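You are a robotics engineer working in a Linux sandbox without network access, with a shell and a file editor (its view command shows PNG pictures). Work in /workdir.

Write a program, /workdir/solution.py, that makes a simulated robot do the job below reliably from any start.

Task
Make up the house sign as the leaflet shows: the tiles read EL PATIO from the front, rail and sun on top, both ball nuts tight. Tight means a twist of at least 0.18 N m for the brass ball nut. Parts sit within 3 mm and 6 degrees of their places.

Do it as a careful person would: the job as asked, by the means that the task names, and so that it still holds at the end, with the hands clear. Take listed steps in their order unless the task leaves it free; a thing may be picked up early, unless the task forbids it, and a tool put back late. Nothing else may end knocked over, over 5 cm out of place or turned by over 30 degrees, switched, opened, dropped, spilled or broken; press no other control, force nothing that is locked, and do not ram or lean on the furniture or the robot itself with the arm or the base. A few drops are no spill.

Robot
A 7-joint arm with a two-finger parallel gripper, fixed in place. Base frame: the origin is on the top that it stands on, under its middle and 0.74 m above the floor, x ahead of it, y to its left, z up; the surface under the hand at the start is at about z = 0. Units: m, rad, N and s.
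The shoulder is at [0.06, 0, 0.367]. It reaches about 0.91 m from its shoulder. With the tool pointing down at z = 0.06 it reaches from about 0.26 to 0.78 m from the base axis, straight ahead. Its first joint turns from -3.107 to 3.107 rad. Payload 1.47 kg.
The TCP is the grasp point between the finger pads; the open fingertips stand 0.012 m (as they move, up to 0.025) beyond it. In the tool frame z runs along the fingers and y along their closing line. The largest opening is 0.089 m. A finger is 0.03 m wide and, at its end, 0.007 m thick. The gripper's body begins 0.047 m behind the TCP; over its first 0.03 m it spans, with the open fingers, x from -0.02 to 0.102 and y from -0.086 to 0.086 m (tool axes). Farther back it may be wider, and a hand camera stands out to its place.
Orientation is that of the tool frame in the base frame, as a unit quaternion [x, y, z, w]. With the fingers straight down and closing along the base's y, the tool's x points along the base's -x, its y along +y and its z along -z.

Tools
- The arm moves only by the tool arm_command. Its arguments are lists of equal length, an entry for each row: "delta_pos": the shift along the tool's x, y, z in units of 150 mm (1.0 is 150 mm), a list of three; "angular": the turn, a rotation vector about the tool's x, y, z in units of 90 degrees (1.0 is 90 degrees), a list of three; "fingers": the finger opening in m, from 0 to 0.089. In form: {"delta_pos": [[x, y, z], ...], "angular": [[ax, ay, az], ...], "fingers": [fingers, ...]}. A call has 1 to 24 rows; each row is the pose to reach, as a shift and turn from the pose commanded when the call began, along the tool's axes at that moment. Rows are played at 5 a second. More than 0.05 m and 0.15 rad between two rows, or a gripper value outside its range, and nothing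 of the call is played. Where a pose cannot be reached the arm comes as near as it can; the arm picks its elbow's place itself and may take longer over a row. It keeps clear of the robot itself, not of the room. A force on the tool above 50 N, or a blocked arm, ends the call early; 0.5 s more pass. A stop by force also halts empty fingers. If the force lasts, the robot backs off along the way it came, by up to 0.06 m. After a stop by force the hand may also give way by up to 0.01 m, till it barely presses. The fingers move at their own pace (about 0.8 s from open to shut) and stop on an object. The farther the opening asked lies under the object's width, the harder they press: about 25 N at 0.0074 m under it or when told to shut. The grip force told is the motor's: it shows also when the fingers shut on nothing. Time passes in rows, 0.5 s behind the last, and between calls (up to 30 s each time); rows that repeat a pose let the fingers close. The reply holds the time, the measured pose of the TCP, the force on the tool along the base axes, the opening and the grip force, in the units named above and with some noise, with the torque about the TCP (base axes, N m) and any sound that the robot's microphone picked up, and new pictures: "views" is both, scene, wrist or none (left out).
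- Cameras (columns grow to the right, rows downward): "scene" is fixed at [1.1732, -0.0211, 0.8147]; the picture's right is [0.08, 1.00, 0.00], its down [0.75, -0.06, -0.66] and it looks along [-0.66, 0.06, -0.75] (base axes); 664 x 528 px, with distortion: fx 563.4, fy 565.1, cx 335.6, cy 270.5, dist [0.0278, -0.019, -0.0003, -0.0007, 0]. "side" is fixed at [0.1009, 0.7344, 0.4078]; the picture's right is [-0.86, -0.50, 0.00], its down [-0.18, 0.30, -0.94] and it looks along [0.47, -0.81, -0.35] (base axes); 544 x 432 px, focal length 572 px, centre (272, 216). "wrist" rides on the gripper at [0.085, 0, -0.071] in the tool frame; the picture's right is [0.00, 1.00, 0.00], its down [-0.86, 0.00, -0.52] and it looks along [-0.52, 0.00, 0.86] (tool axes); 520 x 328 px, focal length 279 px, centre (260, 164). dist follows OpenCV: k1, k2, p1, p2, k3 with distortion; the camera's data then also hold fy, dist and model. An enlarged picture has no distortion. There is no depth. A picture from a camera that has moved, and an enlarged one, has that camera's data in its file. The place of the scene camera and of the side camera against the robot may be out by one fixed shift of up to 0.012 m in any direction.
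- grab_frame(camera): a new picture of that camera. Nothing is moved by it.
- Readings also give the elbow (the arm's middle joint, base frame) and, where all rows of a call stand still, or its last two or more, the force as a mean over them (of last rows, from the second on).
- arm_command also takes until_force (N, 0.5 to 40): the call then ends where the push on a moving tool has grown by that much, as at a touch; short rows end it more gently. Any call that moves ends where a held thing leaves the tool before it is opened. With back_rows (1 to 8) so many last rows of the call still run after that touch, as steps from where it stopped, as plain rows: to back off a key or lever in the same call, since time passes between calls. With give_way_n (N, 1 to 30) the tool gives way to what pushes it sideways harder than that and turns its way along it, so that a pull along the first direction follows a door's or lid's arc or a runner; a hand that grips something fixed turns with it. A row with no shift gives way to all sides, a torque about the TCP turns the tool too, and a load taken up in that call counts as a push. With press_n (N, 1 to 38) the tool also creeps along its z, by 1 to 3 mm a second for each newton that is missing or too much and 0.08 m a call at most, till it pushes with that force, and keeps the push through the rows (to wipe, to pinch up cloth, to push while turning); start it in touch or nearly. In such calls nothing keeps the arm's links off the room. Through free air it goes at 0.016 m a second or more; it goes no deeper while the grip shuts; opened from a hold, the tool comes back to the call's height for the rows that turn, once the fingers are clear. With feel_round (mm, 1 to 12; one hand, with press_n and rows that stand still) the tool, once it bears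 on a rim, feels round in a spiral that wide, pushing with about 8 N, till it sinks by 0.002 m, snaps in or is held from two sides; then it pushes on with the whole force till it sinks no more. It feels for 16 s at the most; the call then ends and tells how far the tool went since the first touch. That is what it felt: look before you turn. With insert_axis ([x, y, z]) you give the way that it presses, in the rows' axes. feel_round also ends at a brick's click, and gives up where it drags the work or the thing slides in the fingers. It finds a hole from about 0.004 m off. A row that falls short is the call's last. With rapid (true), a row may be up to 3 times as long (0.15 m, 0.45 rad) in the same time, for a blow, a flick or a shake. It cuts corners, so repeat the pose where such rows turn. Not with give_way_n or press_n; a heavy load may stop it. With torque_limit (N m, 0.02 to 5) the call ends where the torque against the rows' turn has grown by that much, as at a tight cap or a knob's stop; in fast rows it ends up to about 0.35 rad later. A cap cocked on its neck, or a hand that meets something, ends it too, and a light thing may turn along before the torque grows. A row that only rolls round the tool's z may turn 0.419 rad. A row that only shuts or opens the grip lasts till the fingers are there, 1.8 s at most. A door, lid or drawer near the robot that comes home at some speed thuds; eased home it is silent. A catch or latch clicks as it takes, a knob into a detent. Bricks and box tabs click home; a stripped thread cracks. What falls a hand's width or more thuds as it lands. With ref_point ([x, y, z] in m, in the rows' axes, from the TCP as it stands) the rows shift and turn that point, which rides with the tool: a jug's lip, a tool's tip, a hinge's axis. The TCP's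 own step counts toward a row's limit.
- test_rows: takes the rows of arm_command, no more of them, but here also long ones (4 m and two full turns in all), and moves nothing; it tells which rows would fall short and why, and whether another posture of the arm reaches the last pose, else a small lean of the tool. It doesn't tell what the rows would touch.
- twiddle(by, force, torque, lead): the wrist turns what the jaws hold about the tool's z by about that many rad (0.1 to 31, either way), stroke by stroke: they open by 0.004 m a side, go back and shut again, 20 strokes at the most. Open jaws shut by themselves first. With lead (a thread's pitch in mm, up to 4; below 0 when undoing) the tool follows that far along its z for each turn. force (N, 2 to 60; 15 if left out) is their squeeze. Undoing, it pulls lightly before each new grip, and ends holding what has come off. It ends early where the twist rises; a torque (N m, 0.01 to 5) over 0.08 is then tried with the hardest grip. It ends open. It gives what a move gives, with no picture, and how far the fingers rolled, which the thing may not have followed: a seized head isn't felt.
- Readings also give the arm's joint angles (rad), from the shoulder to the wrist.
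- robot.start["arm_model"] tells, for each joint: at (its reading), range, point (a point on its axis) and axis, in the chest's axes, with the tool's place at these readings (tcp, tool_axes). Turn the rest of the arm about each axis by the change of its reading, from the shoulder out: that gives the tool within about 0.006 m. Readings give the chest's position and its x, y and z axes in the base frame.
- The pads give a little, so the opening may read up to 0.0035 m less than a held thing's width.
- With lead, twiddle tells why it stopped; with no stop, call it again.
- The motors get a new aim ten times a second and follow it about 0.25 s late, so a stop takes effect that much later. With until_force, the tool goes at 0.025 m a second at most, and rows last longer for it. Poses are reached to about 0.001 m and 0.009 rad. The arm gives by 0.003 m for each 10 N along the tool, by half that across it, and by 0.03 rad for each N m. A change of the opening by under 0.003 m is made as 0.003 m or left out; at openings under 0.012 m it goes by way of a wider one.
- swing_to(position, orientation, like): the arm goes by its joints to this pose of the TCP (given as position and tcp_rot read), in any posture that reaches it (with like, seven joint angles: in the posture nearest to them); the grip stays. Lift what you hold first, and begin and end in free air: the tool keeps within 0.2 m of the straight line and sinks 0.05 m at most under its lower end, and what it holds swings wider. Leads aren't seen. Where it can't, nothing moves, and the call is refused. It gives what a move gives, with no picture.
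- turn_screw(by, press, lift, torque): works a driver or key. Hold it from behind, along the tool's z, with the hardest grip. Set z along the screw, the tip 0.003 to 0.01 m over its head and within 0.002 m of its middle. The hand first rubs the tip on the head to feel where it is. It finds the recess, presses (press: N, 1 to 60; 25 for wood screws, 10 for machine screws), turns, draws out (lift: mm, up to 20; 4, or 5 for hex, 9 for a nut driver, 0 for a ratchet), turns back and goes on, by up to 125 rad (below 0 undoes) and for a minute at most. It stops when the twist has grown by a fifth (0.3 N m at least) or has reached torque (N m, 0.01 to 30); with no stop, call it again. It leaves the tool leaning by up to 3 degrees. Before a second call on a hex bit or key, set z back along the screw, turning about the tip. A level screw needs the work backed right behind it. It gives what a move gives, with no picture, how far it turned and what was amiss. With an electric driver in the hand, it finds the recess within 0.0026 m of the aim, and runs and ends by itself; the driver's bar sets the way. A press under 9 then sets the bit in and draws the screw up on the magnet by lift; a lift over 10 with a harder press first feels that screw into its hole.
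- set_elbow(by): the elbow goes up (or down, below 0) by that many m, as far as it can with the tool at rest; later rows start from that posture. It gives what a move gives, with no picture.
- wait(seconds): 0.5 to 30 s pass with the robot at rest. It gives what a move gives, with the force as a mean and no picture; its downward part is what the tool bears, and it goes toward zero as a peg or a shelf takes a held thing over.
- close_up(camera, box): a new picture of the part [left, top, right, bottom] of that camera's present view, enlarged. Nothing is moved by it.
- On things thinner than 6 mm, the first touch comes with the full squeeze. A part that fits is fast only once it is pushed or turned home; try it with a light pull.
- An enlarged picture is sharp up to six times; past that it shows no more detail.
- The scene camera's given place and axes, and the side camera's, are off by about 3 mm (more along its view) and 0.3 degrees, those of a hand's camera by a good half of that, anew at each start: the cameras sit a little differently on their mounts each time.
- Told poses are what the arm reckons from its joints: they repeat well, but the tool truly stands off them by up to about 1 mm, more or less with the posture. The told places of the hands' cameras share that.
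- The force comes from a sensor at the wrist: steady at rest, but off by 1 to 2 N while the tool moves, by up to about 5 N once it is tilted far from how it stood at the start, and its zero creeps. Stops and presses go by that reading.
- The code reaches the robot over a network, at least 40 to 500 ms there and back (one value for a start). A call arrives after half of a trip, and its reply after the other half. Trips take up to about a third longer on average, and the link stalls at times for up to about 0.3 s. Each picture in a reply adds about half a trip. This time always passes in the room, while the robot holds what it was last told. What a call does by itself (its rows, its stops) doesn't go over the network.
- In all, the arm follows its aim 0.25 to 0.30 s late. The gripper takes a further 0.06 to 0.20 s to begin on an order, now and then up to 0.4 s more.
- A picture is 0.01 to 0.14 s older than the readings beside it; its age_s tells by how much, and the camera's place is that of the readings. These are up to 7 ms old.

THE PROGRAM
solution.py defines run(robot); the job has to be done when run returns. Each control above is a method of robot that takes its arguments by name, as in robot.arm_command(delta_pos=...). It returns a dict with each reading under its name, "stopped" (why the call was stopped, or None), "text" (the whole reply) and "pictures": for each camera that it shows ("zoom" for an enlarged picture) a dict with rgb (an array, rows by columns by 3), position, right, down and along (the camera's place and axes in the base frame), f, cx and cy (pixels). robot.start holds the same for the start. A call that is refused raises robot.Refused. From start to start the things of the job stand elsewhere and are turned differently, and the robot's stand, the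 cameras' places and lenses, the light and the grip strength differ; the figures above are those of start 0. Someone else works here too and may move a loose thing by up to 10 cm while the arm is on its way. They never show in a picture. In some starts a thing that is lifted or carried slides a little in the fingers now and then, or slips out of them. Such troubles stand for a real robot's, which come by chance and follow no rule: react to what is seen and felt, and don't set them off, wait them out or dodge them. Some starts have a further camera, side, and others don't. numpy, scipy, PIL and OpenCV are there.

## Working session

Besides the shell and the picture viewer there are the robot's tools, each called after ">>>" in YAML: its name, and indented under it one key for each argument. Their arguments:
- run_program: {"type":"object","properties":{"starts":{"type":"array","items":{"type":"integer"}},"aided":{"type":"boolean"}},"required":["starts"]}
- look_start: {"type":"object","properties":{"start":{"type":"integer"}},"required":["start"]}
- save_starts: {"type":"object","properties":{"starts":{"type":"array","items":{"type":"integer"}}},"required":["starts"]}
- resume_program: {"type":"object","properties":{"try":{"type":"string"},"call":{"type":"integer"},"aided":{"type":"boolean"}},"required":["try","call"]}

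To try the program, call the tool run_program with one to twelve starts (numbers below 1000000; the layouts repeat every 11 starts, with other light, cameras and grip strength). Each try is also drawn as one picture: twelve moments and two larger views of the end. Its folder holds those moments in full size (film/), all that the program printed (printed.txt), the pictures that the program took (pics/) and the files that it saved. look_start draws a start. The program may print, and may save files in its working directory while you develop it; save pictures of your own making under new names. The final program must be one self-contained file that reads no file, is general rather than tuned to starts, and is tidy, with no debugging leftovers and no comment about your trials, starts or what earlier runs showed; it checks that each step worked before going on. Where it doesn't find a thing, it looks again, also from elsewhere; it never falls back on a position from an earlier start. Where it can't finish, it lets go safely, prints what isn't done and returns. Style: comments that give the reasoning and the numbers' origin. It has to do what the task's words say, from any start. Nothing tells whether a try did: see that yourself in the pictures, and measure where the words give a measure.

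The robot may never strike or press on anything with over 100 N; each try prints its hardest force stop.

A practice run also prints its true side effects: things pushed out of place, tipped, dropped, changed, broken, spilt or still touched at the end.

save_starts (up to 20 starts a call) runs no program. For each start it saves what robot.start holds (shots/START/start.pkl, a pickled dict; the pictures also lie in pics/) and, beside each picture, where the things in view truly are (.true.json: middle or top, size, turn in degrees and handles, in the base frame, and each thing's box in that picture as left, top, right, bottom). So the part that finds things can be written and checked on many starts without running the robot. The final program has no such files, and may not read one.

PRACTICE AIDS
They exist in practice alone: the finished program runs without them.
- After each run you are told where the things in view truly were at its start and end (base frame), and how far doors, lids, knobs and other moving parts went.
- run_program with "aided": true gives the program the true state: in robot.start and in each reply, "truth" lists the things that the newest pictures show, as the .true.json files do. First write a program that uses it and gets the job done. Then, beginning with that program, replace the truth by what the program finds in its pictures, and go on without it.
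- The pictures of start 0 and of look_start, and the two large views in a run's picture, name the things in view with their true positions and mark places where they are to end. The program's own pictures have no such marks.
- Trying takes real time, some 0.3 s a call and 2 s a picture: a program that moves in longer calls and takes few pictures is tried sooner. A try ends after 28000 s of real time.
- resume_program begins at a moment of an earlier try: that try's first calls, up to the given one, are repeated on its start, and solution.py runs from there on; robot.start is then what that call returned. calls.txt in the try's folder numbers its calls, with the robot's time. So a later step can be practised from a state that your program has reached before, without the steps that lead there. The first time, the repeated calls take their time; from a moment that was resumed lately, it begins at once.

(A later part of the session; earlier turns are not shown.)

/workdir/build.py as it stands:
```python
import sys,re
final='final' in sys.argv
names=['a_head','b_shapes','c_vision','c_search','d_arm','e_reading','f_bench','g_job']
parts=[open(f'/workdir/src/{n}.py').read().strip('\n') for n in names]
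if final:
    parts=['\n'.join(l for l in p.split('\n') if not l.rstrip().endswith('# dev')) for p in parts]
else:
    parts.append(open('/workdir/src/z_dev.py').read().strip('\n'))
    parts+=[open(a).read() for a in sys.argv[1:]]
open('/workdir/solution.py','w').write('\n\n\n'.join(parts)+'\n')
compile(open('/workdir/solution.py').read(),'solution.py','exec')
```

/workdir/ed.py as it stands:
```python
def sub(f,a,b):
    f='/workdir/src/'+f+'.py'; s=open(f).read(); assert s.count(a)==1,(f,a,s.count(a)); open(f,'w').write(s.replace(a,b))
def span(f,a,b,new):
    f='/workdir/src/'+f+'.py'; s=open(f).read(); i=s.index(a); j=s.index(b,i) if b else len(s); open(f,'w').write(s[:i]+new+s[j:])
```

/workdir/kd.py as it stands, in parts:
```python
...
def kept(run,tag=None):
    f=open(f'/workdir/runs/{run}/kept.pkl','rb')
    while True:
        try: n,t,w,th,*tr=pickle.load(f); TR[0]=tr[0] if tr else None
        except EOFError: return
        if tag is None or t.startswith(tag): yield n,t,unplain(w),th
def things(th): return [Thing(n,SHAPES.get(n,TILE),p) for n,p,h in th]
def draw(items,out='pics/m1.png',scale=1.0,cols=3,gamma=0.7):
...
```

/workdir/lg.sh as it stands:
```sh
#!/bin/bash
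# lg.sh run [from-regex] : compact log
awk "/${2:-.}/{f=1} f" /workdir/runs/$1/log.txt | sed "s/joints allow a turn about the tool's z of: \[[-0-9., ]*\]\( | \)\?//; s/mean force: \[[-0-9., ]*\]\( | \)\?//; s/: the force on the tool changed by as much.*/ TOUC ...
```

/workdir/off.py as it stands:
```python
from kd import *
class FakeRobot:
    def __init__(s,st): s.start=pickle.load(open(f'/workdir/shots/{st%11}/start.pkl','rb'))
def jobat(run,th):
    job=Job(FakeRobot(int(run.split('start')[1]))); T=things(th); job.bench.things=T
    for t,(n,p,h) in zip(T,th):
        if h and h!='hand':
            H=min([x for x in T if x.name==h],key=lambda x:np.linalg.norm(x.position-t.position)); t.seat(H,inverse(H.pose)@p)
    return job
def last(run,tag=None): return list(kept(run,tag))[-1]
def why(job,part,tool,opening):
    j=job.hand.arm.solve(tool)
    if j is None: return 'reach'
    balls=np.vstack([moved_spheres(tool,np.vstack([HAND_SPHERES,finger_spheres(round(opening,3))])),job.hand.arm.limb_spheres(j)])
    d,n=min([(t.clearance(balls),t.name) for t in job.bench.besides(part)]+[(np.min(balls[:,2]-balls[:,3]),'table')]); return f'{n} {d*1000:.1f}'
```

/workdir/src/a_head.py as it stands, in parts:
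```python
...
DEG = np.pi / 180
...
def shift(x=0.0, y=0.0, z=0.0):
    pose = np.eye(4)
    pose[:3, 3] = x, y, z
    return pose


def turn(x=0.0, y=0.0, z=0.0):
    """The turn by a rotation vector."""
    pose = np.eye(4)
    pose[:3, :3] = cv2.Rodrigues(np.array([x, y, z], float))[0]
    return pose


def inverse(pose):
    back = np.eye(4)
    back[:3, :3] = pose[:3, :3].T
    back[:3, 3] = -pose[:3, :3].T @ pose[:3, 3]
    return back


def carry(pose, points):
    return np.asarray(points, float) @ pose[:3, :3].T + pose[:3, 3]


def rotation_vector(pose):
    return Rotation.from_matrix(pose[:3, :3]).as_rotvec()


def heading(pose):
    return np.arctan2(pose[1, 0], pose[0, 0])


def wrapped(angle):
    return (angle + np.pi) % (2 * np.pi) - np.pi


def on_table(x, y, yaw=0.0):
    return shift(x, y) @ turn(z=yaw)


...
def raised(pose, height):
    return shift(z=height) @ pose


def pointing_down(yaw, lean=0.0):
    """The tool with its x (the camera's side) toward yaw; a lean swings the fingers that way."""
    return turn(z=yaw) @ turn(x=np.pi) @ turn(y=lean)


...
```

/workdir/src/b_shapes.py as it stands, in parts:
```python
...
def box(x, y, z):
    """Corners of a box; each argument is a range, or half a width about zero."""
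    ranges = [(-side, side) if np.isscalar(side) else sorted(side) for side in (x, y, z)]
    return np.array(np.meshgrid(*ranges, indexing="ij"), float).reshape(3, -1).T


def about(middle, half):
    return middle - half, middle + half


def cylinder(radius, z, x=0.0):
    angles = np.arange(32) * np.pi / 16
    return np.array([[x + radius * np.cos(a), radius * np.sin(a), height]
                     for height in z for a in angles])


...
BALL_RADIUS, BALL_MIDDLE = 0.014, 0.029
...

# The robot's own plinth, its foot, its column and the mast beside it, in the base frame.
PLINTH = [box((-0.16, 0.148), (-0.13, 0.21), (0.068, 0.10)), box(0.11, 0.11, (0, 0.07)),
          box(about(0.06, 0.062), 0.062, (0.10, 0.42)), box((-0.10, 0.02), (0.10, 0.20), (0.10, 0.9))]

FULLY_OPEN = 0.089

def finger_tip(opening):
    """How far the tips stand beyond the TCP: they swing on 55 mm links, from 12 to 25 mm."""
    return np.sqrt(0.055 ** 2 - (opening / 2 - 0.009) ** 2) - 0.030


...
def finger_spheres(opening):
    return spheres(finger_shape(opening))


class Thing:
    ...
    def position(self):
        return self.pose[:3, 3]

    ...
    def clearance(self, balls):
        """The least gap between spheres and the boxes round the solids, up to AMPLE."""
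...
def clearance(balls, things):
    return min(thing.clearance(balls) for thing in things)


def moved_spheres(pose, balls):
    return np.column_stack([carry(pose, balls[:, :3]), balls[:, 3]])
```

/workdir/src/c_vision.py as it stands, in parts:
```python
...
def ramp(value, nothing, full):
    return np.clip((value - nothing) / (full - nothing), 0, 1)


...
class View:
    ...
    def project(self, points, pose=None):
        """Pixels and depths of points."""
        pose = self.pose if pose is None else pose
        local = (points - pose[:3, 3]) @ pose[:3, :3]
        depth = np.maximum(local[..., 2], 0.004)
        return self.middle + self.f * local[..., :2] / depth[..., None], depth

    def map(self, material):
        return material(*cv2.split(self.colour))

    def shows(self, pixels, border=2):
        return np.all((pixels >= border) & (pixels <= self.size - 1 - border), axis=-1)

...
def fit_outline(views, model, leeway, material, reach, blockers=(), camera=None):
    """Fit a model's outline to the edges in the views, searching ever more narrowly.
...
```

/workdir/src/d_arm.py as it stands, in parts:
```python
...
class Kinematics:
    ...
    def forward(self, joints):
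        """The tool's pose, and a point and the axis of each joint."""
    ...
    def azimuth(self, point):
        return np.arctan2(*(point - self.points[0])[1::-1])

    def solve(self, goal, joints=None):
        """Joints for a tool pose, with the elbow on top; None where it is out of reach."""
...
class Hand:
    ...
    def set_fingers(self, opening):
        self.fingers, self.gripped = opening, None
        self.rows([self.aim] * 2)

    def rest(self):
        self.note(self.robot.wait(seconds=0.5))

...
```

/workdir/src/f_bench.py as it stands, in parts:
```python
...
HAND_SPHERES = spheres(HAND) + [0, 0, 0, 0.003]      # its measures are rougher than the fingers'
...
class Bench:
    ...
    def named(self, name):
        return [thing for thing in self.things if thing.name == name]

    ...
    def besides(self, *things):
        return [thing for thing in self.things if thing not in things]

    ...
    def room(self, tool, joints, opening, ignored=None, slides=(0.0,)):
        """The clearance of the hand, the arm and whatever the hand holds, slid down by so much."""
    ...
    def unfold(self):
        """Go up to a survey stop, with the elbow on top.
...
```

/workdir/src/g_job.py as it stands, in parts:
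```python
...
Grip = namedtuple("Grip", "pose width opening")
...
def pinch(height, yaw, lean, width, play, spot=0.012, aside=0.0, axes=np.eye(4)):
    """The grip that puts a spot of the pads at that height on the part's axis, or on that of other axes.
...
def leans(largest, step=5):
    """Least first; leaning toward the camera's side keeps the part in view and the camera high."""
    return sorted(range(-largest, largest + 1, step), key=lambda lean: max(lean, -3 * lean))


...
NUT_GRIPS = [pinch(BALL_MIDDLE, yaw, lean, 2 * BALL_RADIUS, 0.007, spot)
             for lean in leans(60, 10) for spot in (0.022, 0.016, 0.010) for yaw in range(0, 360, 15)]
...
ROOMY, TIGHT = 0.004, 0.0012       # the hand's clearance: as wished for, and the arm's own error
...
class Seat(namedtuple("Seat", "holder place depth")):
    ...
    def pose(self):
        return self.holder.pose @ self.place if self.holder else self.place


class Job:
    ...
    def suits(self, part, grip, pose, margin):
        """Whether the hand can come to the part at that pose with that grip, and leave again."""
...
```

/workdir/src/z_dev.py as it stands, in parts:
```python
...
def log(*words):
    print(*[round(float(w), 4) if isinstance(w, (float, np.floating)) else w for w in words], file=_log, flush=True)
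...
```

```bash
cd /workdir && cat > t_x.py <<'E'
from off import *
from multiprocessing import Pool
C=[(8,.133,.117),(7,0.134,0.004),(7,0.171,-0.072),(8,0.141,0.036),(8,0.128,0.06),(8,0.174,-0.018),(8,0.46,-0.562),(8,0.449,-0.553),(1,0.134,0.046),(3,0.195,-0.033),(3,0.161,-0.029),(4,0.167,-0.039),(4,0.12,0.152),(4,0.137,0.1),(4,0.141,0.128)]
def one(c):
    st=[s for s in range(50,61) if s%11==c[0]][0]; run=f'018_start{st}'
    th=next(kept(run,'refine nut'))[3]; job=jobat(run,th); b=job.bench; arm=b.arm
    nut=min(b.named('nut'),key=lambda n:np.linalg.norm(n.position[:2]-c[1:])); nut.place=on_table(*c[1:])
    R=[]
    for lean in range(-45,66,10):
      for yaw in range(0,360,10):
        for spot in (0.008,):
            g=pinch(BALL_MIDDLE,yaw,lean,0.028,0.004,spot); tool=nut.pose@g.pose
            balls=moved_spheres(tool,np.vstack([HAND_SPHERES,finger_spheres(0.036)]))
            r=min(np.min(balls[:,2]-balls[:,3]),clearance(balls,b.besides(nut)))
            if r>-0.003:
                j=arm.solve(tool); fl=''
                if j is None:
                    az=arm.azimuth(carry(tool,[0,0,-0.25])); h=wrapped(az-heading(tool)+np.pi)
                    for s in (2.5,-2.5):
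                        if j is None: j=arm.solve(tool,np.array([az,0.6,0,2.2,s,-0.8,h])); fl='F'
                R.append((round(r*1000),lean,yaw,'reach' if j is None else fl+str(round(b.room(tool,j,0.036,nut)*1000))))
    R.sort(reverse=True)
    return c,len(R),[r for r in R if r[3]!='reach'][:7],[r for r in R if r[3]=='reach'][:3]
with Pool(2) as p:
    for r in p.map(one,C,1): print(*r)
E
export OMP_NUM_THREADS=1 OPENBLAS_NUM_THREADS=1; python3 t_x.py
```

```text
(8, 0.133, 0.117) 7 [(3, 55, 190, 'F3'), (3, 55, 180, 'F3'), (3, 55, 170, 'F3'), (3, 45, 180, 'F3'), (-1, 55, 200, 'F-1'), (-1, 55, 160, 'F-1'), (-2, 65, 200, 'F-2')] []
(7, 0.134, 0.004) 10 [(1, -45, 0, '1'), (-3, -35, 0, '-3')] [(8, 65, 180, 'reach'), (7, 55, 180, 'reach'), (4, 55, 190, 'reach')]
(7, 0.171, -0.072) 2 [(-2, 65, 240, 'F-10'), (-3, 65, 230, 'F-42')] []
(8, 0.141, 0.036) 6 [(3, -35, 0, '3'), (1, -45, 350, '-4'), (0, -45, 0, '0')] [(6, 55, 190, 'reach'), (1, 55, 200, 'reach'), (0, 65, 190, 'reach')]
(8, 0.128, 0.06) 3 [] [(2, 65, 180, 'reach'), (1, 55, 180, 'reach'), (-1, 55, 190, 'reach')]
(8, 0.174, -0.018) 19 [(8, -25, 20, '8'), (5, 55, 220, 'F5'), (2, 65, 220, 'F-5'), (2, -35, 20, '2'), (1, 55, 230, 'F1'), (1, -35, 340, '1'), (1, -35, 30, '1')] [(0, 45, 140, 'reach'), (0, 35, 150, 'reach'), (-1, 35, 200, 'reach')]
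(8, 0.46, -0.562) 110 [] [(16, -25, 350, 'reach'), (16, -25, 340, 'reach'), (16, -25, 330, 'reach')]
(8, 0.449, -0.553) 76 [] [(16, -25, 320, 'reach'), (16, -25, 310, 'reach'), (14, -25, 330, 'reach')]
(1, 0.134, 0.046) 13 [(3, 65, 160, 'F-56'), (1, -45, 0, '1'), (-1, 55, 160, 'F-21'), (-3, -35, 0, '-3')] [(10, 65, 180, 'reach'), (7, 65, 190, 'reach'), (7, 65, 170, 'reach')]
(3, 0.195, -0.033) 8 [(5, 65, 250, 'F-13'), (4, 65, 240, 'F-18'), (3, 55, 240, 'F3'), (0, 45, 240, 'F0'), (0, -45, 60, '0'), (-1, 55, 250, 'F-1'), (-1, 55, 230, 'F-34')] []
(3, 0.161, -0.029) 1 [(-1, 65, 230, 'F-9')] []
(4, 0.167, -0.039) 5 [(1, 55, 220, 'F-25'), (0, 55, 210, 'F-33'), (-2, -35, 30, '-2'), (-3, 45, 210, 'F-13'), (-3, -45, 30, '-3')] []
(4, 0.12, 0.152) 3 [(2, 55, 180, 'F1'), (-2, 65, 200, 'F-2'), (-2, 55, 190, 'F-2')] []
(4, 0.137, 0.1) 9 [(6, 45, 180, 'F-10'), (0, 65, 150, 'F-53'), (0, 45, 190, 'F0'), (0, 45, 170, 'F-10'), (-1, 35, 180, 'F-1'), (-1, -35, 0, '-1'), (-2, 55, 180, 'F-26')] [(1, 55, 200, 'reach')]
(4, 0.141, 0.128) 13 [(8, 45, 180, 'F5'), (5, 55, 190, 'F5'), (4, 45, 190, 'F4'), (4, 45, 170, 'F-11'), (3, 35, 180, 'F3'), (3, -35, 0, '3'), (1, 55, 200, 'F1')] [(-2, 65, 210, 'reach')]
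```

```bash
cd /workdir && for r in 018_start52 018_start55 018_start60 015_start34 017_start8; do echo $r; ./lg.sh $r 'grip rail' 120 | grep -E '^(again|refine nut|DROP)' | grep -B1 again | head -8; done; grep -c . /dev/null; for s in 50 51 52 53 54 55 56 57 58 59 60; do echo $s $(grep -h '^slid' runs/018_start$s/log.txt | tr '\n' ' ') $(grep -c '^attempt' runs/018_start$s/log.txt) $(grep -c -E 'unfold|refused|out of reach' runs/018_start$s/log.txt); done
```

```text
018_start52
refine nut 0.9818 [0.1917 0.0514 0.    ] 0.1511
again nut 0.9498 [0.134  0.1174] 0.0
018_start55
refine nut 0.9544 [ 0.5753 -0.336   0.    ] 4.5172
again nut 0.9692 [ 0.53  -0.259] 0.0
018_start60
refine nut 0.9429 [ 0.628  -0.3574  0.    ] 1.663
again nut 0.9557 [ 0.65  -0.448] 0.0
015_start34
refine nut 0.9886 [ 0.5955 -0.258   0.    ] -1.17
again nut 0.9512 [ 0.524 -0.244] 0.0
017_start8
DROP rail
again rail 0.9884 [ 0.5613 -0.0896] 135.0
--
DROP nut
again nut 0.9292 [ 0.497 -0.628] 0.0
refine nut 1.0 [ 0.4905 -0.6523  0.0105] 84.9712
again nut 0.9448 [ 0.593 -0.433] 0.0
refine nut 0.9889 [ 0.5924 -0.4317  0.    ] 1.7526
0
50 14 0
51 14 0
52 slid -0.0996 14 0
53 slid 8.3005 slid 9.2996 slid 6.994 slid 3.3 slid 5.3003 24 0
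54 slid 0.41 17 0
55 14 0
56 14 0
57 15 0
58 slid 0.9687 18 0
59 slid 4.102 slid -0.1999 20 0
60 15 0
```

```bash
cd /workdir && cat > t_x.py <<'E'
from off import *
run='018_start52'
n,t,(views,pose),th=last(run,'settle'); views=views+[last(run,'again')[2]]
job=jobat(run,th)
def model(v,_): return [box((-0.16,0.145+v[0]),(-0.13,0.205+v[1]),(0.07+v[2],0.10)), cylinder(0.108+v[3],(0,0.012+v[4]),v[5])]
def dark(r,g,b): return ramp(2.5*g-1.5*np.maximum(r,b),1.0,0.3)
v,a=fit_outline(views,model,[0.01]*6,dark,0.012); print(v,a)
draw([(w,model(v,0),[]) for w in views],cols=2,scale=1.3)
E
python3 t_x.py
```

```text
[-0.0071  0.0103 -0.0028  0.0048  0.      0.0002] 0.5261919557238915
```

View /workdir/pics/m1.png

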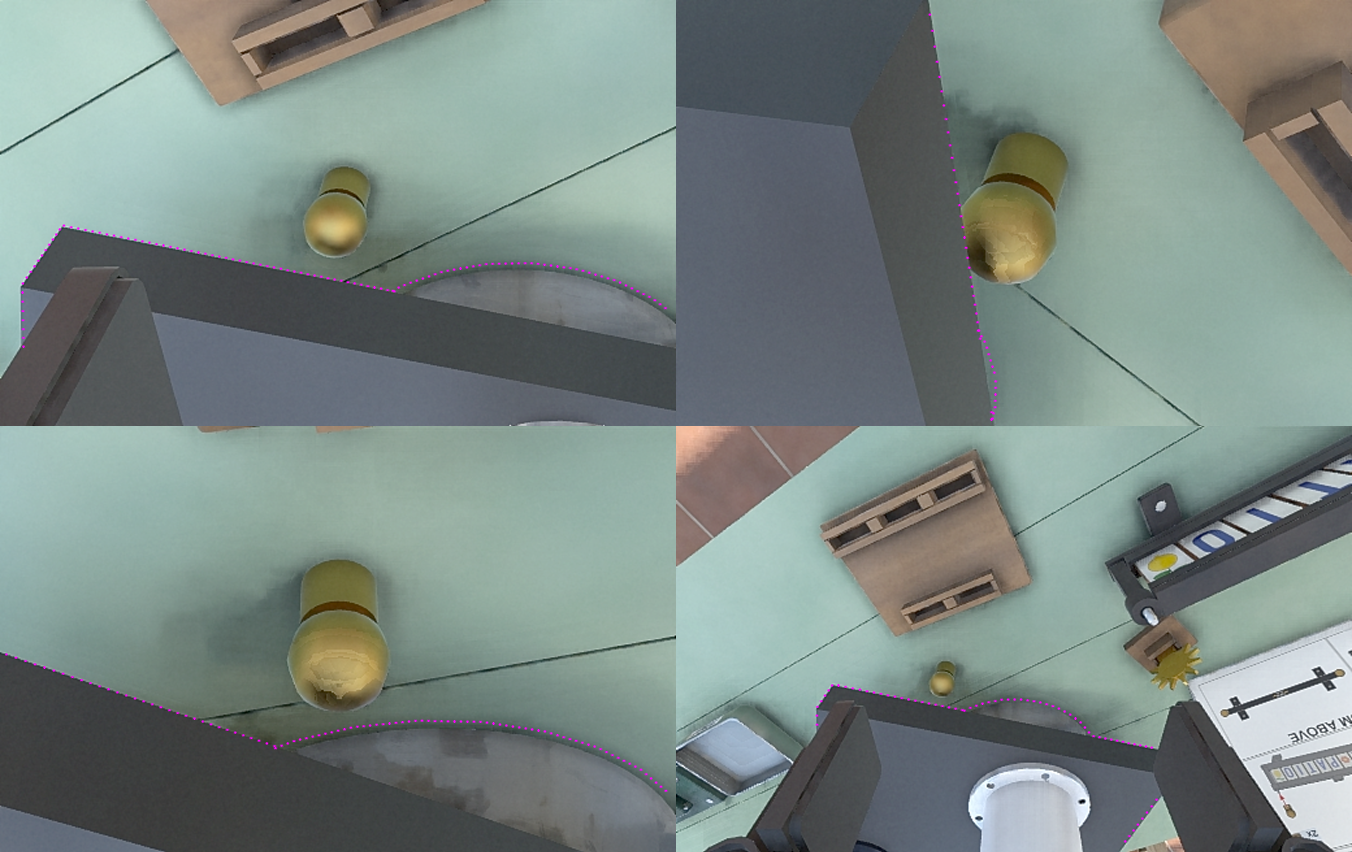

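View /workdir/start0/pics/000_side.png

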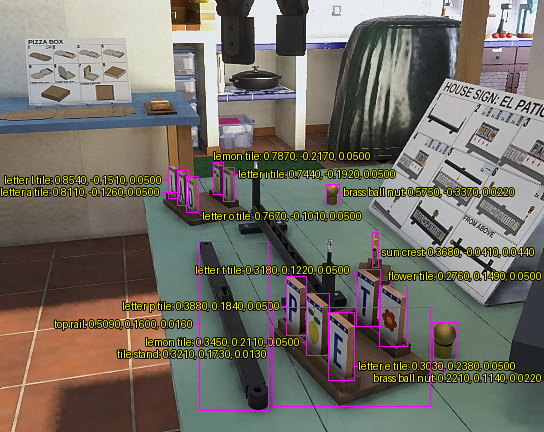

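```bash
cd /workdir && ls runs/018_start50/pics | head -8; cat runs/018_start50/pics/$(ls runs/018_start50/pics | grep json | sed -n 4p) | head -c 600; cat > t_x.py <<'E'
from off import *
import json,glob
from PIL import Image
def model(v,_): return [box((-0.16,0.138+v[0]),(-0.13+v[3],0.215+v[1]),(0.067+v[2],0.10))]
def dark(r,g,b): return ramp(2.5*g-1.5*np.maximum(r,b),1.0,0.3)
items=[]
for st in range(50,61):
    run=f'018_start{st}'; views=[]
    for n,t,w,th in kept(run):
        v=w[0] if isinstance(w,list) else w
        if isinstance(v,list): v=v[0]
        if isinstance(v,View) and v.shows(v.project(np.array([[0.138,y,0.067] for y in np.arange(-0.1,0.21,0.03)]))[0]).sum()>=3 and v.project(np.array([0.138,0.05,0.067]))[1]>0.05: views.append(v)
    if not views: print(st,'none'); continue
    v,a=fit_outline(views,model,[0.01,0.01,0.003,0.01],dark,0.010,[cylinder(0.118,(0,0.015))]); print(st,len(views),(v*1000).round(1),round(a,2))
    items.append((views[-1],model(v,0),[],str(st)))
draw(items[:9],cols=3)
E
python3 t_x.py
```

```text
000_scene.json
000_scene.png
000_side.json
000_side.png
000_wrist.json
000_wrist.png
005_wrist.json
005_wrist.png
{"position": [0.3513, 0.2921, 0.4869], "right": [0.7093, -0.7049, 0.0014], "down": [-0.696, -0.7, 0.1601], "along": [-0.1118, -0.1146, -0.9871], "f": 279.2, "cx": 260.0, "cy": 164.0, "age_s": 0.052}50 8 [-0.2  1.2  0.5 -0. ] 0.74
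51 9 [-0.1  1.7  0.3  6. ] 0.75
52 13 [-0.1  0.3  0.5 -2.1] 0.82
53 8 [0.2 0.9 0.4 0. ] 0.81
54 9 [-0.2  1.3  0.5 -0. ] 0.82
55 7 [-1.6  2.4 -1.4 -0. ] 0.65
56 8 [ 0.  -0.1 -0.1 -0.9] 0.69
57 6 [-0.2  0.1  0.3  0. ] 0.87
58 8 [-1.   1.8 -0.7 -7.6] 0.63
59 13 [ 0.1  1.   0.3 -5.7] 0.65
60 9 [-1.1  2.   0.2 -0. ] 0.83
```

View /workdir/pics/m1.png

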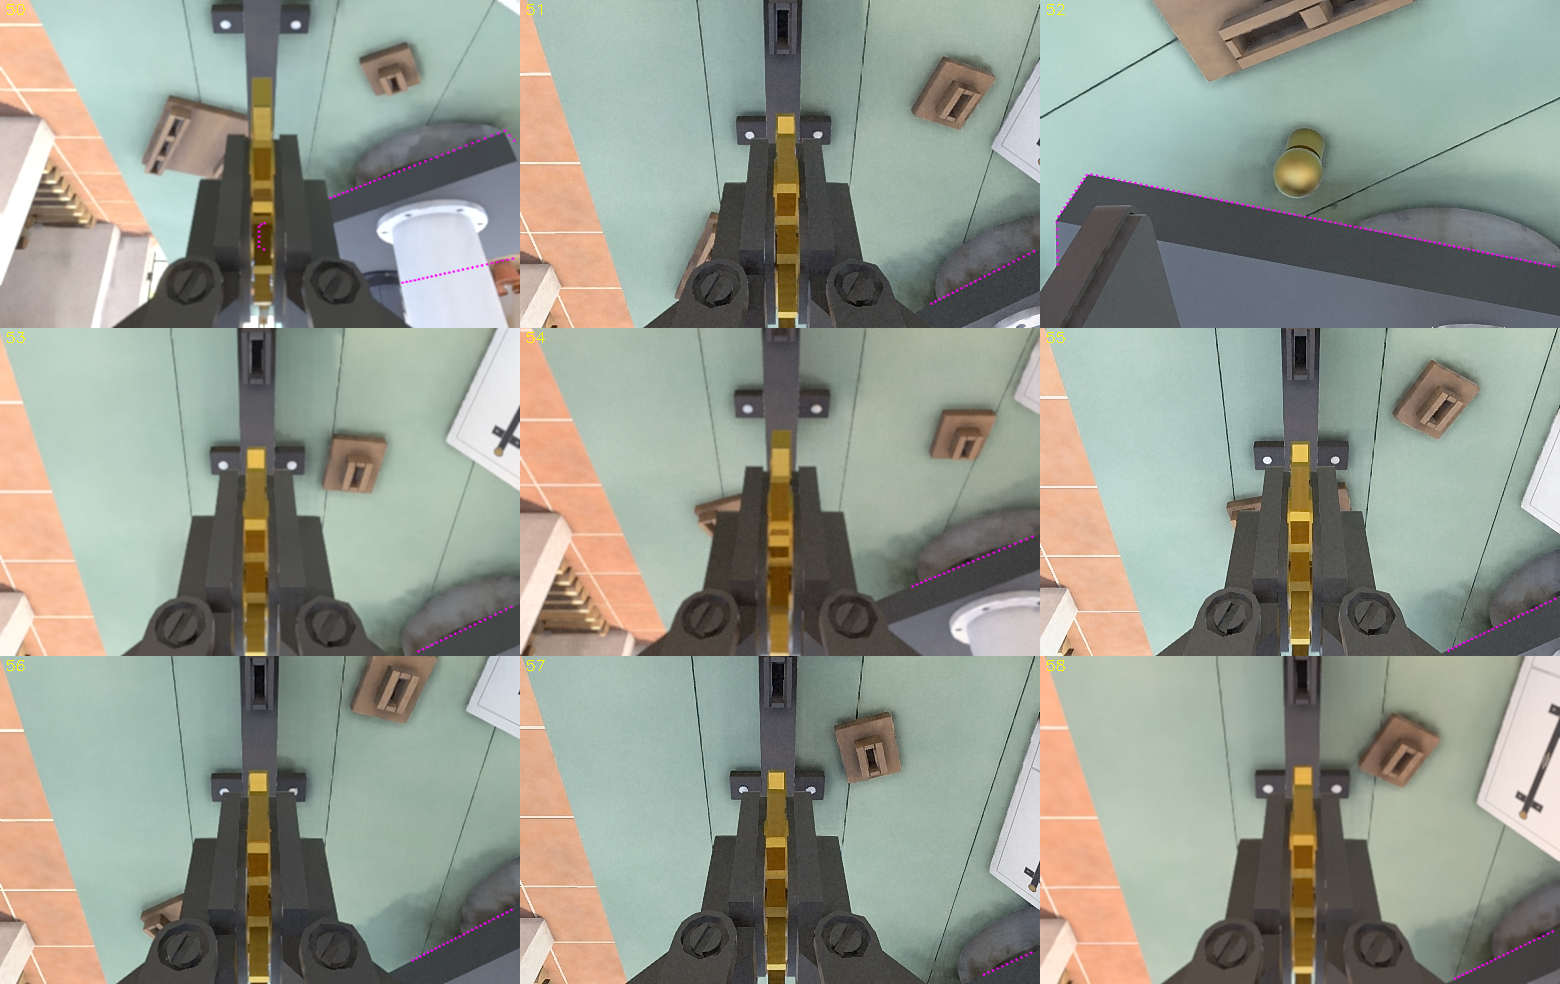

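```bash
cd /workdir && python3 - <<'E'
from ed import *
span('b_shapes',"# The robot's own plinth",'FULLY_OPEN =','''# The robot's own plinth, its foot, its column and the mast beside it, in the base frame.
PLINTH = [box((-0.16, 0.138), (-0.135, 0.216), (0.067, 0.10)), box(0.11, 0.08, (0, 0.07)), box(0.08, 0.11, (0, 0.07)),
          box(about(0.06, 0.062), 0.062, (0.10, 0.42)), box((-0.10, 0.02), (0.10, 0.20), (0.10, 0.9))]

''')
E
cat > x_t.py <<'E'
def _t(self):
    b, hand = self.bench, self.hand
    b.unfold(); hand.set_fingers(0.036)
    R = hand.robot
    for y in (0.004, 0.117):
        for lean, yaw in ((0, 0), (-20, 0), (-35, 0), (-45, 0), (35, 180), (45, 180), (55, 180), (55, 170), (65, 180)):
            g = pinch(BALL_MIDDLE, yaw, lean, 0.028, 0.004, 0.008).pose
            first = raised(shift(0.30, y) @ g, 0.25)
            try:
                R.swing_to(position=first[:3, 3].tolist(), orientation=Rotation.from_matrix(first[:3, :3]).as_quat().tolist())
            except R.Refused as r:
                log(y, lean, yaw, "swing refused", r); continue
            hand.rest(); hand.aim = first
            xs = np.arange(0.21, 0.104, -0.005)
            poses = [shift(0.30, y) @ g] + [shift(x, y) @ g for x in xs]
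            steps = [inverse(hand.aim) @ p for p in poses]
            r = R.test_rows(delta_pos=[(s[:3, 3] / 0.15).tolist() for s in steps], angular=[(rotation_vector(s) / (90 * DEG)).tolist() for s in steps], fingers=[0.036] * len(steps))
            cl = [round(1000 * b.things[0].clearance(moved_spheres(p, np.vstack([HAND_SPHERES, finger_spheres(0.036)])))) for p in poses]
            log("RES", y, lean, yaw, hand.joints.round(2), "\n   RES", cl, "\n   RES", r["text"].replace("\n", " | ")[:420])
Job.make_sign = _t
E
python3 build.py x_t.py
```

```text
(no output)
```

>>> run_program:
  starts: [52]
  aided: true

```text
start 52: the program ran to its end; ended at 60 s after 57 calls; force stops 0; side effects: none; picture: runs/019_start52/film.png
truly, at the start (base frame, m): lemon tile middle [0.653, -0.391, 0.05], turned 150.0 degrees; letter e tile middle [0.27, 0.22, 0.05], turned 128.0 degrees; letter l tile middle [0.72, -0.325, 0.05], turned 150.0 degrees; flower tile middle [0.215, 0.145, 0.05], turned 128.0 degrees; letter p tile middle [0.332, 0.141, 0.05], turned 128.0 degrees; letter a tile middle [0.677, -0.3, 0.05], turned 150.0 degrees; letter t tile middle [0.246, 0.105, 0.05], turned 128.0 degrees; letter i tile middle [0.61, -0.366, 0.05], turned 150.0 degrees; letter o tile middle [0.633, -0.275, 0.05], turned 150.0 degrees; lemon tile middle [0.301, 0.181, 0.05], turned 128.0 degrees; top rail middle [0.572, -0.082, 0.016], turned 134.0 degrees; sun crest middle [0.231, -0.102, 0.044], turned 153.0 degrees; brass ball nut middle [0.485, -0.516, 0.022], turned 136.0 degrees; brass ball nut middle [0.191, 0.052, 0.022], turned 155.0 degrees; tile stand middle [0.266, 0.153, 0.013], turned 128.0 degrees; crest stand middle [0.231, -0.102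, 0.013], turned 153.0 degrees
truly, at the end (base frame, m): lemon tile middle [0.653, -0.391, 0.05], turned 150.0 degrees; letter e tile middle [0.27, 0.22, 0.05], turned 128.0 degrees; letter l tile middle [0.72, -0.325, 0.05], turned 150.0 degrees; flower tile middle [0.215, 0.145, 0.05], turned 128.0 degrees; letter p tile middle [0.332, 0.141, 0.05], turned 128.0 degrees; letter a tile middle [0.677, -0.3, 0.05], turned 150.0 degrees; letter t tile middle [0.246, 0.105, 0.05], turned 128.0 degrees; letter i tile middle [0.61, -0.366, 0.05], turned 150.0 degrees; letter o tile middle [0.633, -0.275, 0.05], turned 150.0 degrees; lemon tile middle [0.301, 0.181, 0.05], turned 128.0 degrees; top rail middle [0.572, -0.082, 0.016], turned 134.0 degrees; sun crest middle [0.231, -0.102, 0.044], turned 153.0 degrees; brass ball nut middle [0.485, -0.516, 0.022], turned 136.0 degrees; brass ball nut middle [0.191, 0.052, 0.022], turned 155.0 degrees; tile stand middle [0.266, 0.153, 0.013], turned 128.0 degrees; crest stand middle [0.231, -0.102, 0.013], turned 153.0 degrees
The sign is made up.
real 43 cpu 1 calls 57
```

```bash
cd /workdir && grep -E 'RES|refused' runs/019_start52/log.txt | cut -c1-330
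```

```text
RES 0.004 0 0 [ 0.39 -0.88 -0.33  2.79 -0.27  1.22  0.27] 
   RES [30, 21, 19, 15, 10, 5, 0, -5, -10, -15, -20, -25, -30, -35, -40, -45, -50, -55, -60, -65, -70, -74, -74] 
   RES would fall short: row 5, 6, 7, 8, 9, 10, 11, 12, 13, 14, 15, 16, 17, 18, 19, 20, 21, 22, 23 (row 5: the arm would meet the robot's body; short by 0.005 m and 0.0 rad; no clear posture reaches the last pose from here)
RES 0.004 -20 0 [ 0.04 -0.44 -0.02  2.53 -0.    1.4   0.02] 
   RES [30, 30, 30, 30, 30, 30, 30, 30, 25, 20, 15, 10, 5, 0, -5, -10, -15, -20, -25, -30, -35, -39, -42] 
   RES would fall short: row 13, 14, 15, 16, 17, 18, 19, 20, 21, 22, 23 (row 13: the arm would meet the robot's body; short by 0.007 m and 0.0 rad; no clear posture reaches the last pose from here)
RES 0.004 -35 0 [ 0.04 -0.17 -0.02  2.33  0.    1.59  0.01] 
   RES [30, 30, 30, 30, 30, 30, 30, 30, 30, 30, 29, 25, 21, 17, 13, 8, 4, 1, -3, -7, -12, -17, -22] 
   RES would fall short: row 19, 20, 21, 22, 23 (row 19: the arm would meet the robot's body; short by 0.008 m and 0.0 rad; no clear posture reaches the last pose from here)
RES 0.004 -45 0 [ 0.04 -0.   -0.02  2.21  0.    1.72  0.01] 
   RES [30, 30, 30, 30, 30, 30, 30, 30, 30, 30, 30, 27, 24, 20, 17, 13, 9, 4, -1, -6, -11, -16, -21] 
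   RES would fall short: row 19, 20, 21, 22, 23 (row 19: the arm would meet the robot's body; short by 0.004 m and 0.0 rad; no clear posture reaches the last pose from here)
RES 0.004 35 180 [-1.39 -0.64  1.23  2.31  0.36  1.7   2.66] 
   RES [30, 30, 30, 28, 23, 18, 13, 8, 3, -2, -7, -12, -17, -22, -27, -32, -37, -42, -47, -52, -52, -57, -62] 
   RES would fall short: row 10, 11, 12, 13, 14, 15, 16, 17, 18, 19, 20, 21, 22, 23 (row 10: the arm would meet the robot's body; short by 0.004 m and 0.0 rad; no clear posture reaches the last pose from here)
RES 0.004 45 180 [-1.84 -1.52  1.28  2.1   0.65  2.24  1.98] 
   RES [30, 30, 30, 30, 30, 30, 30, 30, 25, 20, 15, 10, 5, 0, -5, -10, -15, -20, -25, -30, -35, -40, -45] 
   RES would fall short: row 15, 16, 17, 18, 19, 20, 21, 22, 23 (row 15: the arm would meet the robot's body; short by 0.006 m and 0.0 rad; no clear posture reaches the last pose from here)
RES 0.004 55 180 [-1.9  -1.48  1.4   2.    0.56  2.27  1.98] 
   RES [30, 30, 30, 30, 30, 30, 30, 30, 30, 30, 30, 29, 26, 23, 18, 13, 8, 3, -2, -7, -12, -17, -22] 
   RES would fall short: row 19, 20, 21, 22, 23 (row 19: the arm would meet the robot's body; short by 0.004 m and 0.0 rad; no clear posture reaches the last pose from here)
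RES 0.004 55 170 [-1.99 -1.46  1.4   2.    0.59  2.34  2.07] 
   RES [30, 30, 30, 30, 30, 30, 30, 30, 30, 30, 30, 27, 24, 20, 15, 10, 5, 0, -5, -10, -15, -20, -25] 
   RES would fall short: row 19, 20, 21, 22, 23 (row 19: the arm would meet the robot's body; short by 0.007 m and 0.0 rad; no clear posture reaches the last pose from here)
RES 0.004 65 180 [-1.97 -1.46  1.52  1.91  0.47  2.31  1.98] 
   RES [30, 30, 30, 30, 30, 30, 30, 30, 30, 30, 30, 29, 27, 25, 22, 17, 12, 7, 2, -3, -8, -13, -18] 
   RES would fall short: row 20, 21, 22, 23 (row 20: the arm would meet the robot's body; short by 0.006 m and 0.0 rad; no clear posture reaches the last pose from here)
RES 0.117 0 0 [-1.6   1.15  2.29  2.67 -0.76  1.48  1.18] 
   RES [30, 21, 19, 18, 18, 18, 18, 13, 8, 3, -2, -7, -10, -10, -10, -12, -17, -22, -24, -24, -24, -24, -24] 
   RES would fall short: row 13, 14, 15, 16, 17, 18, 19, 20, 21, 22, 23 (row 13: the arm would meet the robot's body; short by 0.005 m and 0.0 rad; no clear posture reaches the last pose from here)
RES 0.117 -20 0 [-1.44  0.99  2.04  2.43 -0.56  1.58  1.04] 
   RES [30, 30, 30, 30, 30, 30, 30, 30, 30, 26, 21, 16, 11, 6, 1, -4, -5, -8, -10, -12, -17, -22, -27] 
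   RES would fall short: row 17, 18, 19, 20, 21, 22, 23 (row 17: the arm would meet the robot's body; short by 0.004 m and 0.0 rad; no clear posture reaches the last pose from here)
RES 0.117 -35 0 [-1.27  0.88  1.81  2.26 -0.39  1.67  0.93] 
   RES [30, 30, 30, 30, 30, 30, 30, 30, 30, 30, 29, 25, 21, 17, 13, 8, 4, 1, -3, -6, -8, -11, -16] 
   RES would fall short: row 19, 20, 21, 22, 23 (row 19: the arm would meet the robot's body; short by 0.003 m and 0.0 rad; no clear posture reaches the last pose from here)
RES 0.117 -45 0 [-1.14  0.83  1.64  2.15 -0.29  1.74  0.86] 
   RES [30, 30, 30, 30, 30, 30, 30, 30, 30, 30, 30, 27, 24, 20, 17, 13, 10, 6, 4, 0, -2, -5, -9] 
   RES would fall short: row 21, 22, 23 (row 21: the arm would meet the robot's body; short by 0.004 m and 0.0 rad; no clear posture reaches the last pose from here; it does with the tool turned by [-0.262, 0.367, 0.262] rad about the base axes)
RES 0.117 35 180 [-1.11  1.4   1.88  2.22 -0.65  1.92 -1.84] 
   RES [30, 30, 30, 30, 30, 30, 30, 30, 30, 30, 28, 25, 21, 17, 13, 8, 4, 1, -3, -6, -8, -11, -16] 
   RES would fall short: row 19, 20, 21, 22, 23 (row 19: the arm would meet the robot's body; short by 0.003 m and 0.0 rad; no clear posture reaches the last pose from here)
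RES 0.117 45 180 [-1.05  1.37  1.78  2.11 -0.55  1.96 -1.87] 
   RES [30, 30, 30, 30, 30, 30, 30, 30, 30, 30, 30, 27, 24, 20, 17, 13, 10, 6, 4, 0, -2, -5, -9] 
   RES would fall short: row 21, 22, 23 (row 21: the arm would meet the robot's body; short by 0.004 m and 0.0 rad; no clear posture reaches the last pose from here; it does with the tool turned by [0.0, 0.524, 0.0] rad about the base axes)
RES 0.117 55 180 [-1.    1.27  1.63  2.02 -0.41  1.97 -1.98] 
   RES [30, 30, 30, 30, 30, 30, 30, 30, 30, 30, 30, 29, 26, 23, 20, 17, 14, 12, 9, 7, 4, 2, -1] 
   RES every row is in reach
RES 0.117 55 170 [-1.12  1.27  1.64  2.08 -0.38  1.87 -1.9 ] 
   RES [30, 30, 30, 30, 30, 30, 30, 30, 30, 30, 30, 27, 24, 21, 18, 14, 11, 9, 5, 0, 0, -3, -8] 
   RES would fall short: row 22, 23 (row 22: the arm would meet the robot's body; short by 0.003 m and 0.0 rad; no clear posture reaches the last pose from here; it does with the tool turned by [-0.07, 0.209, 0.157] rad about the base axes)
RES 0.117 65 180 [-0.91  1.11  1.44  1.93 -0.25  1.98 -2.13] 
   RES [30, 30, 30, 30, 30, 30, 30, 30, 30, 30, 30, 29, 27, 25, 22, 20, 17, 14, 12, 9, 6, 6, 6] 
   RES every row is in reach
```

```bash
cd /workdir && python3 - <<'E'
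from ed import *
span('b_shapes',"# The robot's own plinth",'FULLY_OPEN =','''# The robot's own plinth, its round foot, its column and the mast beside it, in the base frame.
# The plinth ends at x = 0.138, and the robot will not bring its hand within 3 mm of it.
PLINTH = [box((-0.16, 0.141), (-0.135, 0.219), (0.067, 0.10)), box(0.113, 0.07, (0, 0.07)), box(0.09, 0.113, (0, 0.07)),
          box(about(0.06, 0.062), 0.062, (0.10, 0.42)), box((-0.10, 0.02), (0.10, 0.20), (0.10, 0.9))]

''')
E
cat > t_x.py <<'E'
from off import *
from multiprocessing import Pool
import time
C=[(8,.133,.117),(7,0.134,0.004),(7,0.171,-0.072),(8,.134,.001),(8,0.141,0.036),(8,0.128,0.06),(8,.132,.022),(8,.133,.104),(8,.13,.038),(8,.132,.048),(8,0.174,-0.018),(8,0.46,-0.562),(8,0.449,-0.553),(1,0.134,0.046),(1,.131,.032),(3,0.195,-0.033),(3,0.161,-0.029),(3,.173,-.037),(4,0.167,-0.039),(4,0.12,0.152),(4,0.137,0.1),(4,0.141,0.128)]
def supple(self, goal, joints=None):
    if joints is None:
        azimuth = self.azimuth(carry(goal, [0, 0, -0.25]))
        joints = np.array([azimuth, 0.4, 0, 1.8, 0, 1.0, wrapped(azimuth - heading(goal))])
    free=np.ones(7)
    for _ in range(60):
        pose, points, axes = self.forward(joints)
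        miss = np.append(goal[:3, 3] - pose[:3, 3], 0.3 * rotation_vector(goal @ inverse(pose)))
        slope = np.vstack([np.cross(axes, pose[:3, 3] - points).T, 0.3 * axes.T])*free
        back = slope.T @ np.linalg.inv(slope @ slope.T + 1e-4 * np.eye(6))
        step = back @ miss - (np.eye(7) - back @ slope)[2] * 0.5 * joints[2]*free
        before = joints
        joints = np.clip(joints + step * 0.3 / max(0.3, np.abs(step).max()), self.lowest, self.highest)
        if np.abs(joints - before).max() < 5e-4:
            if np.linalg.norm(miss) < 0.0008 or abs(joints[6])<2.93 or not free[6]: break
            free[6]=0
    return joints if np.linalg.norm(miss) < 0.0008 else None
def rolled(yaw,lean,roll,spot=0.007,h=BALL_MIDDLE):
    w=0.028; return Grip(shift(z=h)@pointing_down(yaw*DEG,lean*DEG)@turn(x=roll*DEG)@shift(0,0,spot-finger_tip(w)),w,w+0.008)
FINE=[rolled(y,l,0) for l in leans(65) for y in range(0,360,10)]
ROLL=[rolled(y,l,r) for r in (12,-12,24,-24) for l in leans(65) for y in range(0,360,10)]
def one(c):
    st=[s for s in range(50,61) if s%11==c[0]][0]; run=f'018_start{st}'
    th=next(kept(run,'refine nut'))[3]; job=jobat(run,th); b=job.bench; arm=b.arm
    nut=min(b.named('nut'),key=lambda n:np.linalg.norm(n.position[:2]-c[1:])); nut.place=on_table(*c[1:])
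    def first(G):
        for g in G:
            balls=moved_spheres(nut.pose@g.pose,np.vstack([HAND_SPHERES,finger_spheres(round(g.opening,3))]))
            if min(np.min(balls[:,2]-balls[:,3]),clearance(balls,b.besides(nut)))>TIGHT and job.suits(nut,g,nut.pose,TIGHT):
                return 'Y'
        return '-'
    t=time.process_time()
    r=[first(NUT_GRIPS),first(FINE),first(ROLL)]
    arm.solve=lambda g,j=None: supple(arm,g,j)
    r+=[first(FINE),first(ROLL)]
    return c,*r,round(time.process_time()-t)
with Pool(2) as p:
    for r in p.map(one,C,1): print(*r)
E
export OMP_NUM_THREADS=1 OPENBLAS_NUM_THREADS=1; time python3 t_x.py
```

```text
(8, 0.133, 0.117) - - Y Y Y 6
(7, 0.134, 0.004) Y Y Y Y Y 7
(7, 0.171, -0.072) - - - - - 23
(8, 0.134, 0.001) - Y Y Y Y 11
(8, 0.141, 0.036) Y Y Y Y Y 6
(8, 0.128, 0.06) - - Y Y Y 8
(8, 0.132, 0.022) Y Y Y Y Y 16
(8, 0.133, 0.104) - - Y Y Y 5
(8, 0.13, 0.038) - - - - - 17
(8, 0.132, 0.048) - - Y Y Y 9
(8, 0.174, -0.018) Y Y Y Y Y 6
(8, 0.46, -0.562) - - Y - Y 25
(8, 0.449, -0.553) - - Y - Y 41
(1, 0.134, 0.046) Y Y Y Y Y 7
(1, 0.131, 0.032) - Y Y Y Y 8
(3, 0.195, -0.033) - Y Y Y Y 8
(3, 0.161, -0.029) - - Y - Y 21
(3, 0.173, -0.037) - - - - Y 15
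(4, 0.167, -0.039) - - Y - Y 9
(4, 0.12, 0.152) - - Y Y Y 11
(4, 0.137, 0.1) - - Y Y Y 7
(4, 0.141, 0.128) Y Y Y Y Y 4
real	2m18.271s
user	4m30.559s
sys	0m0.295s
```

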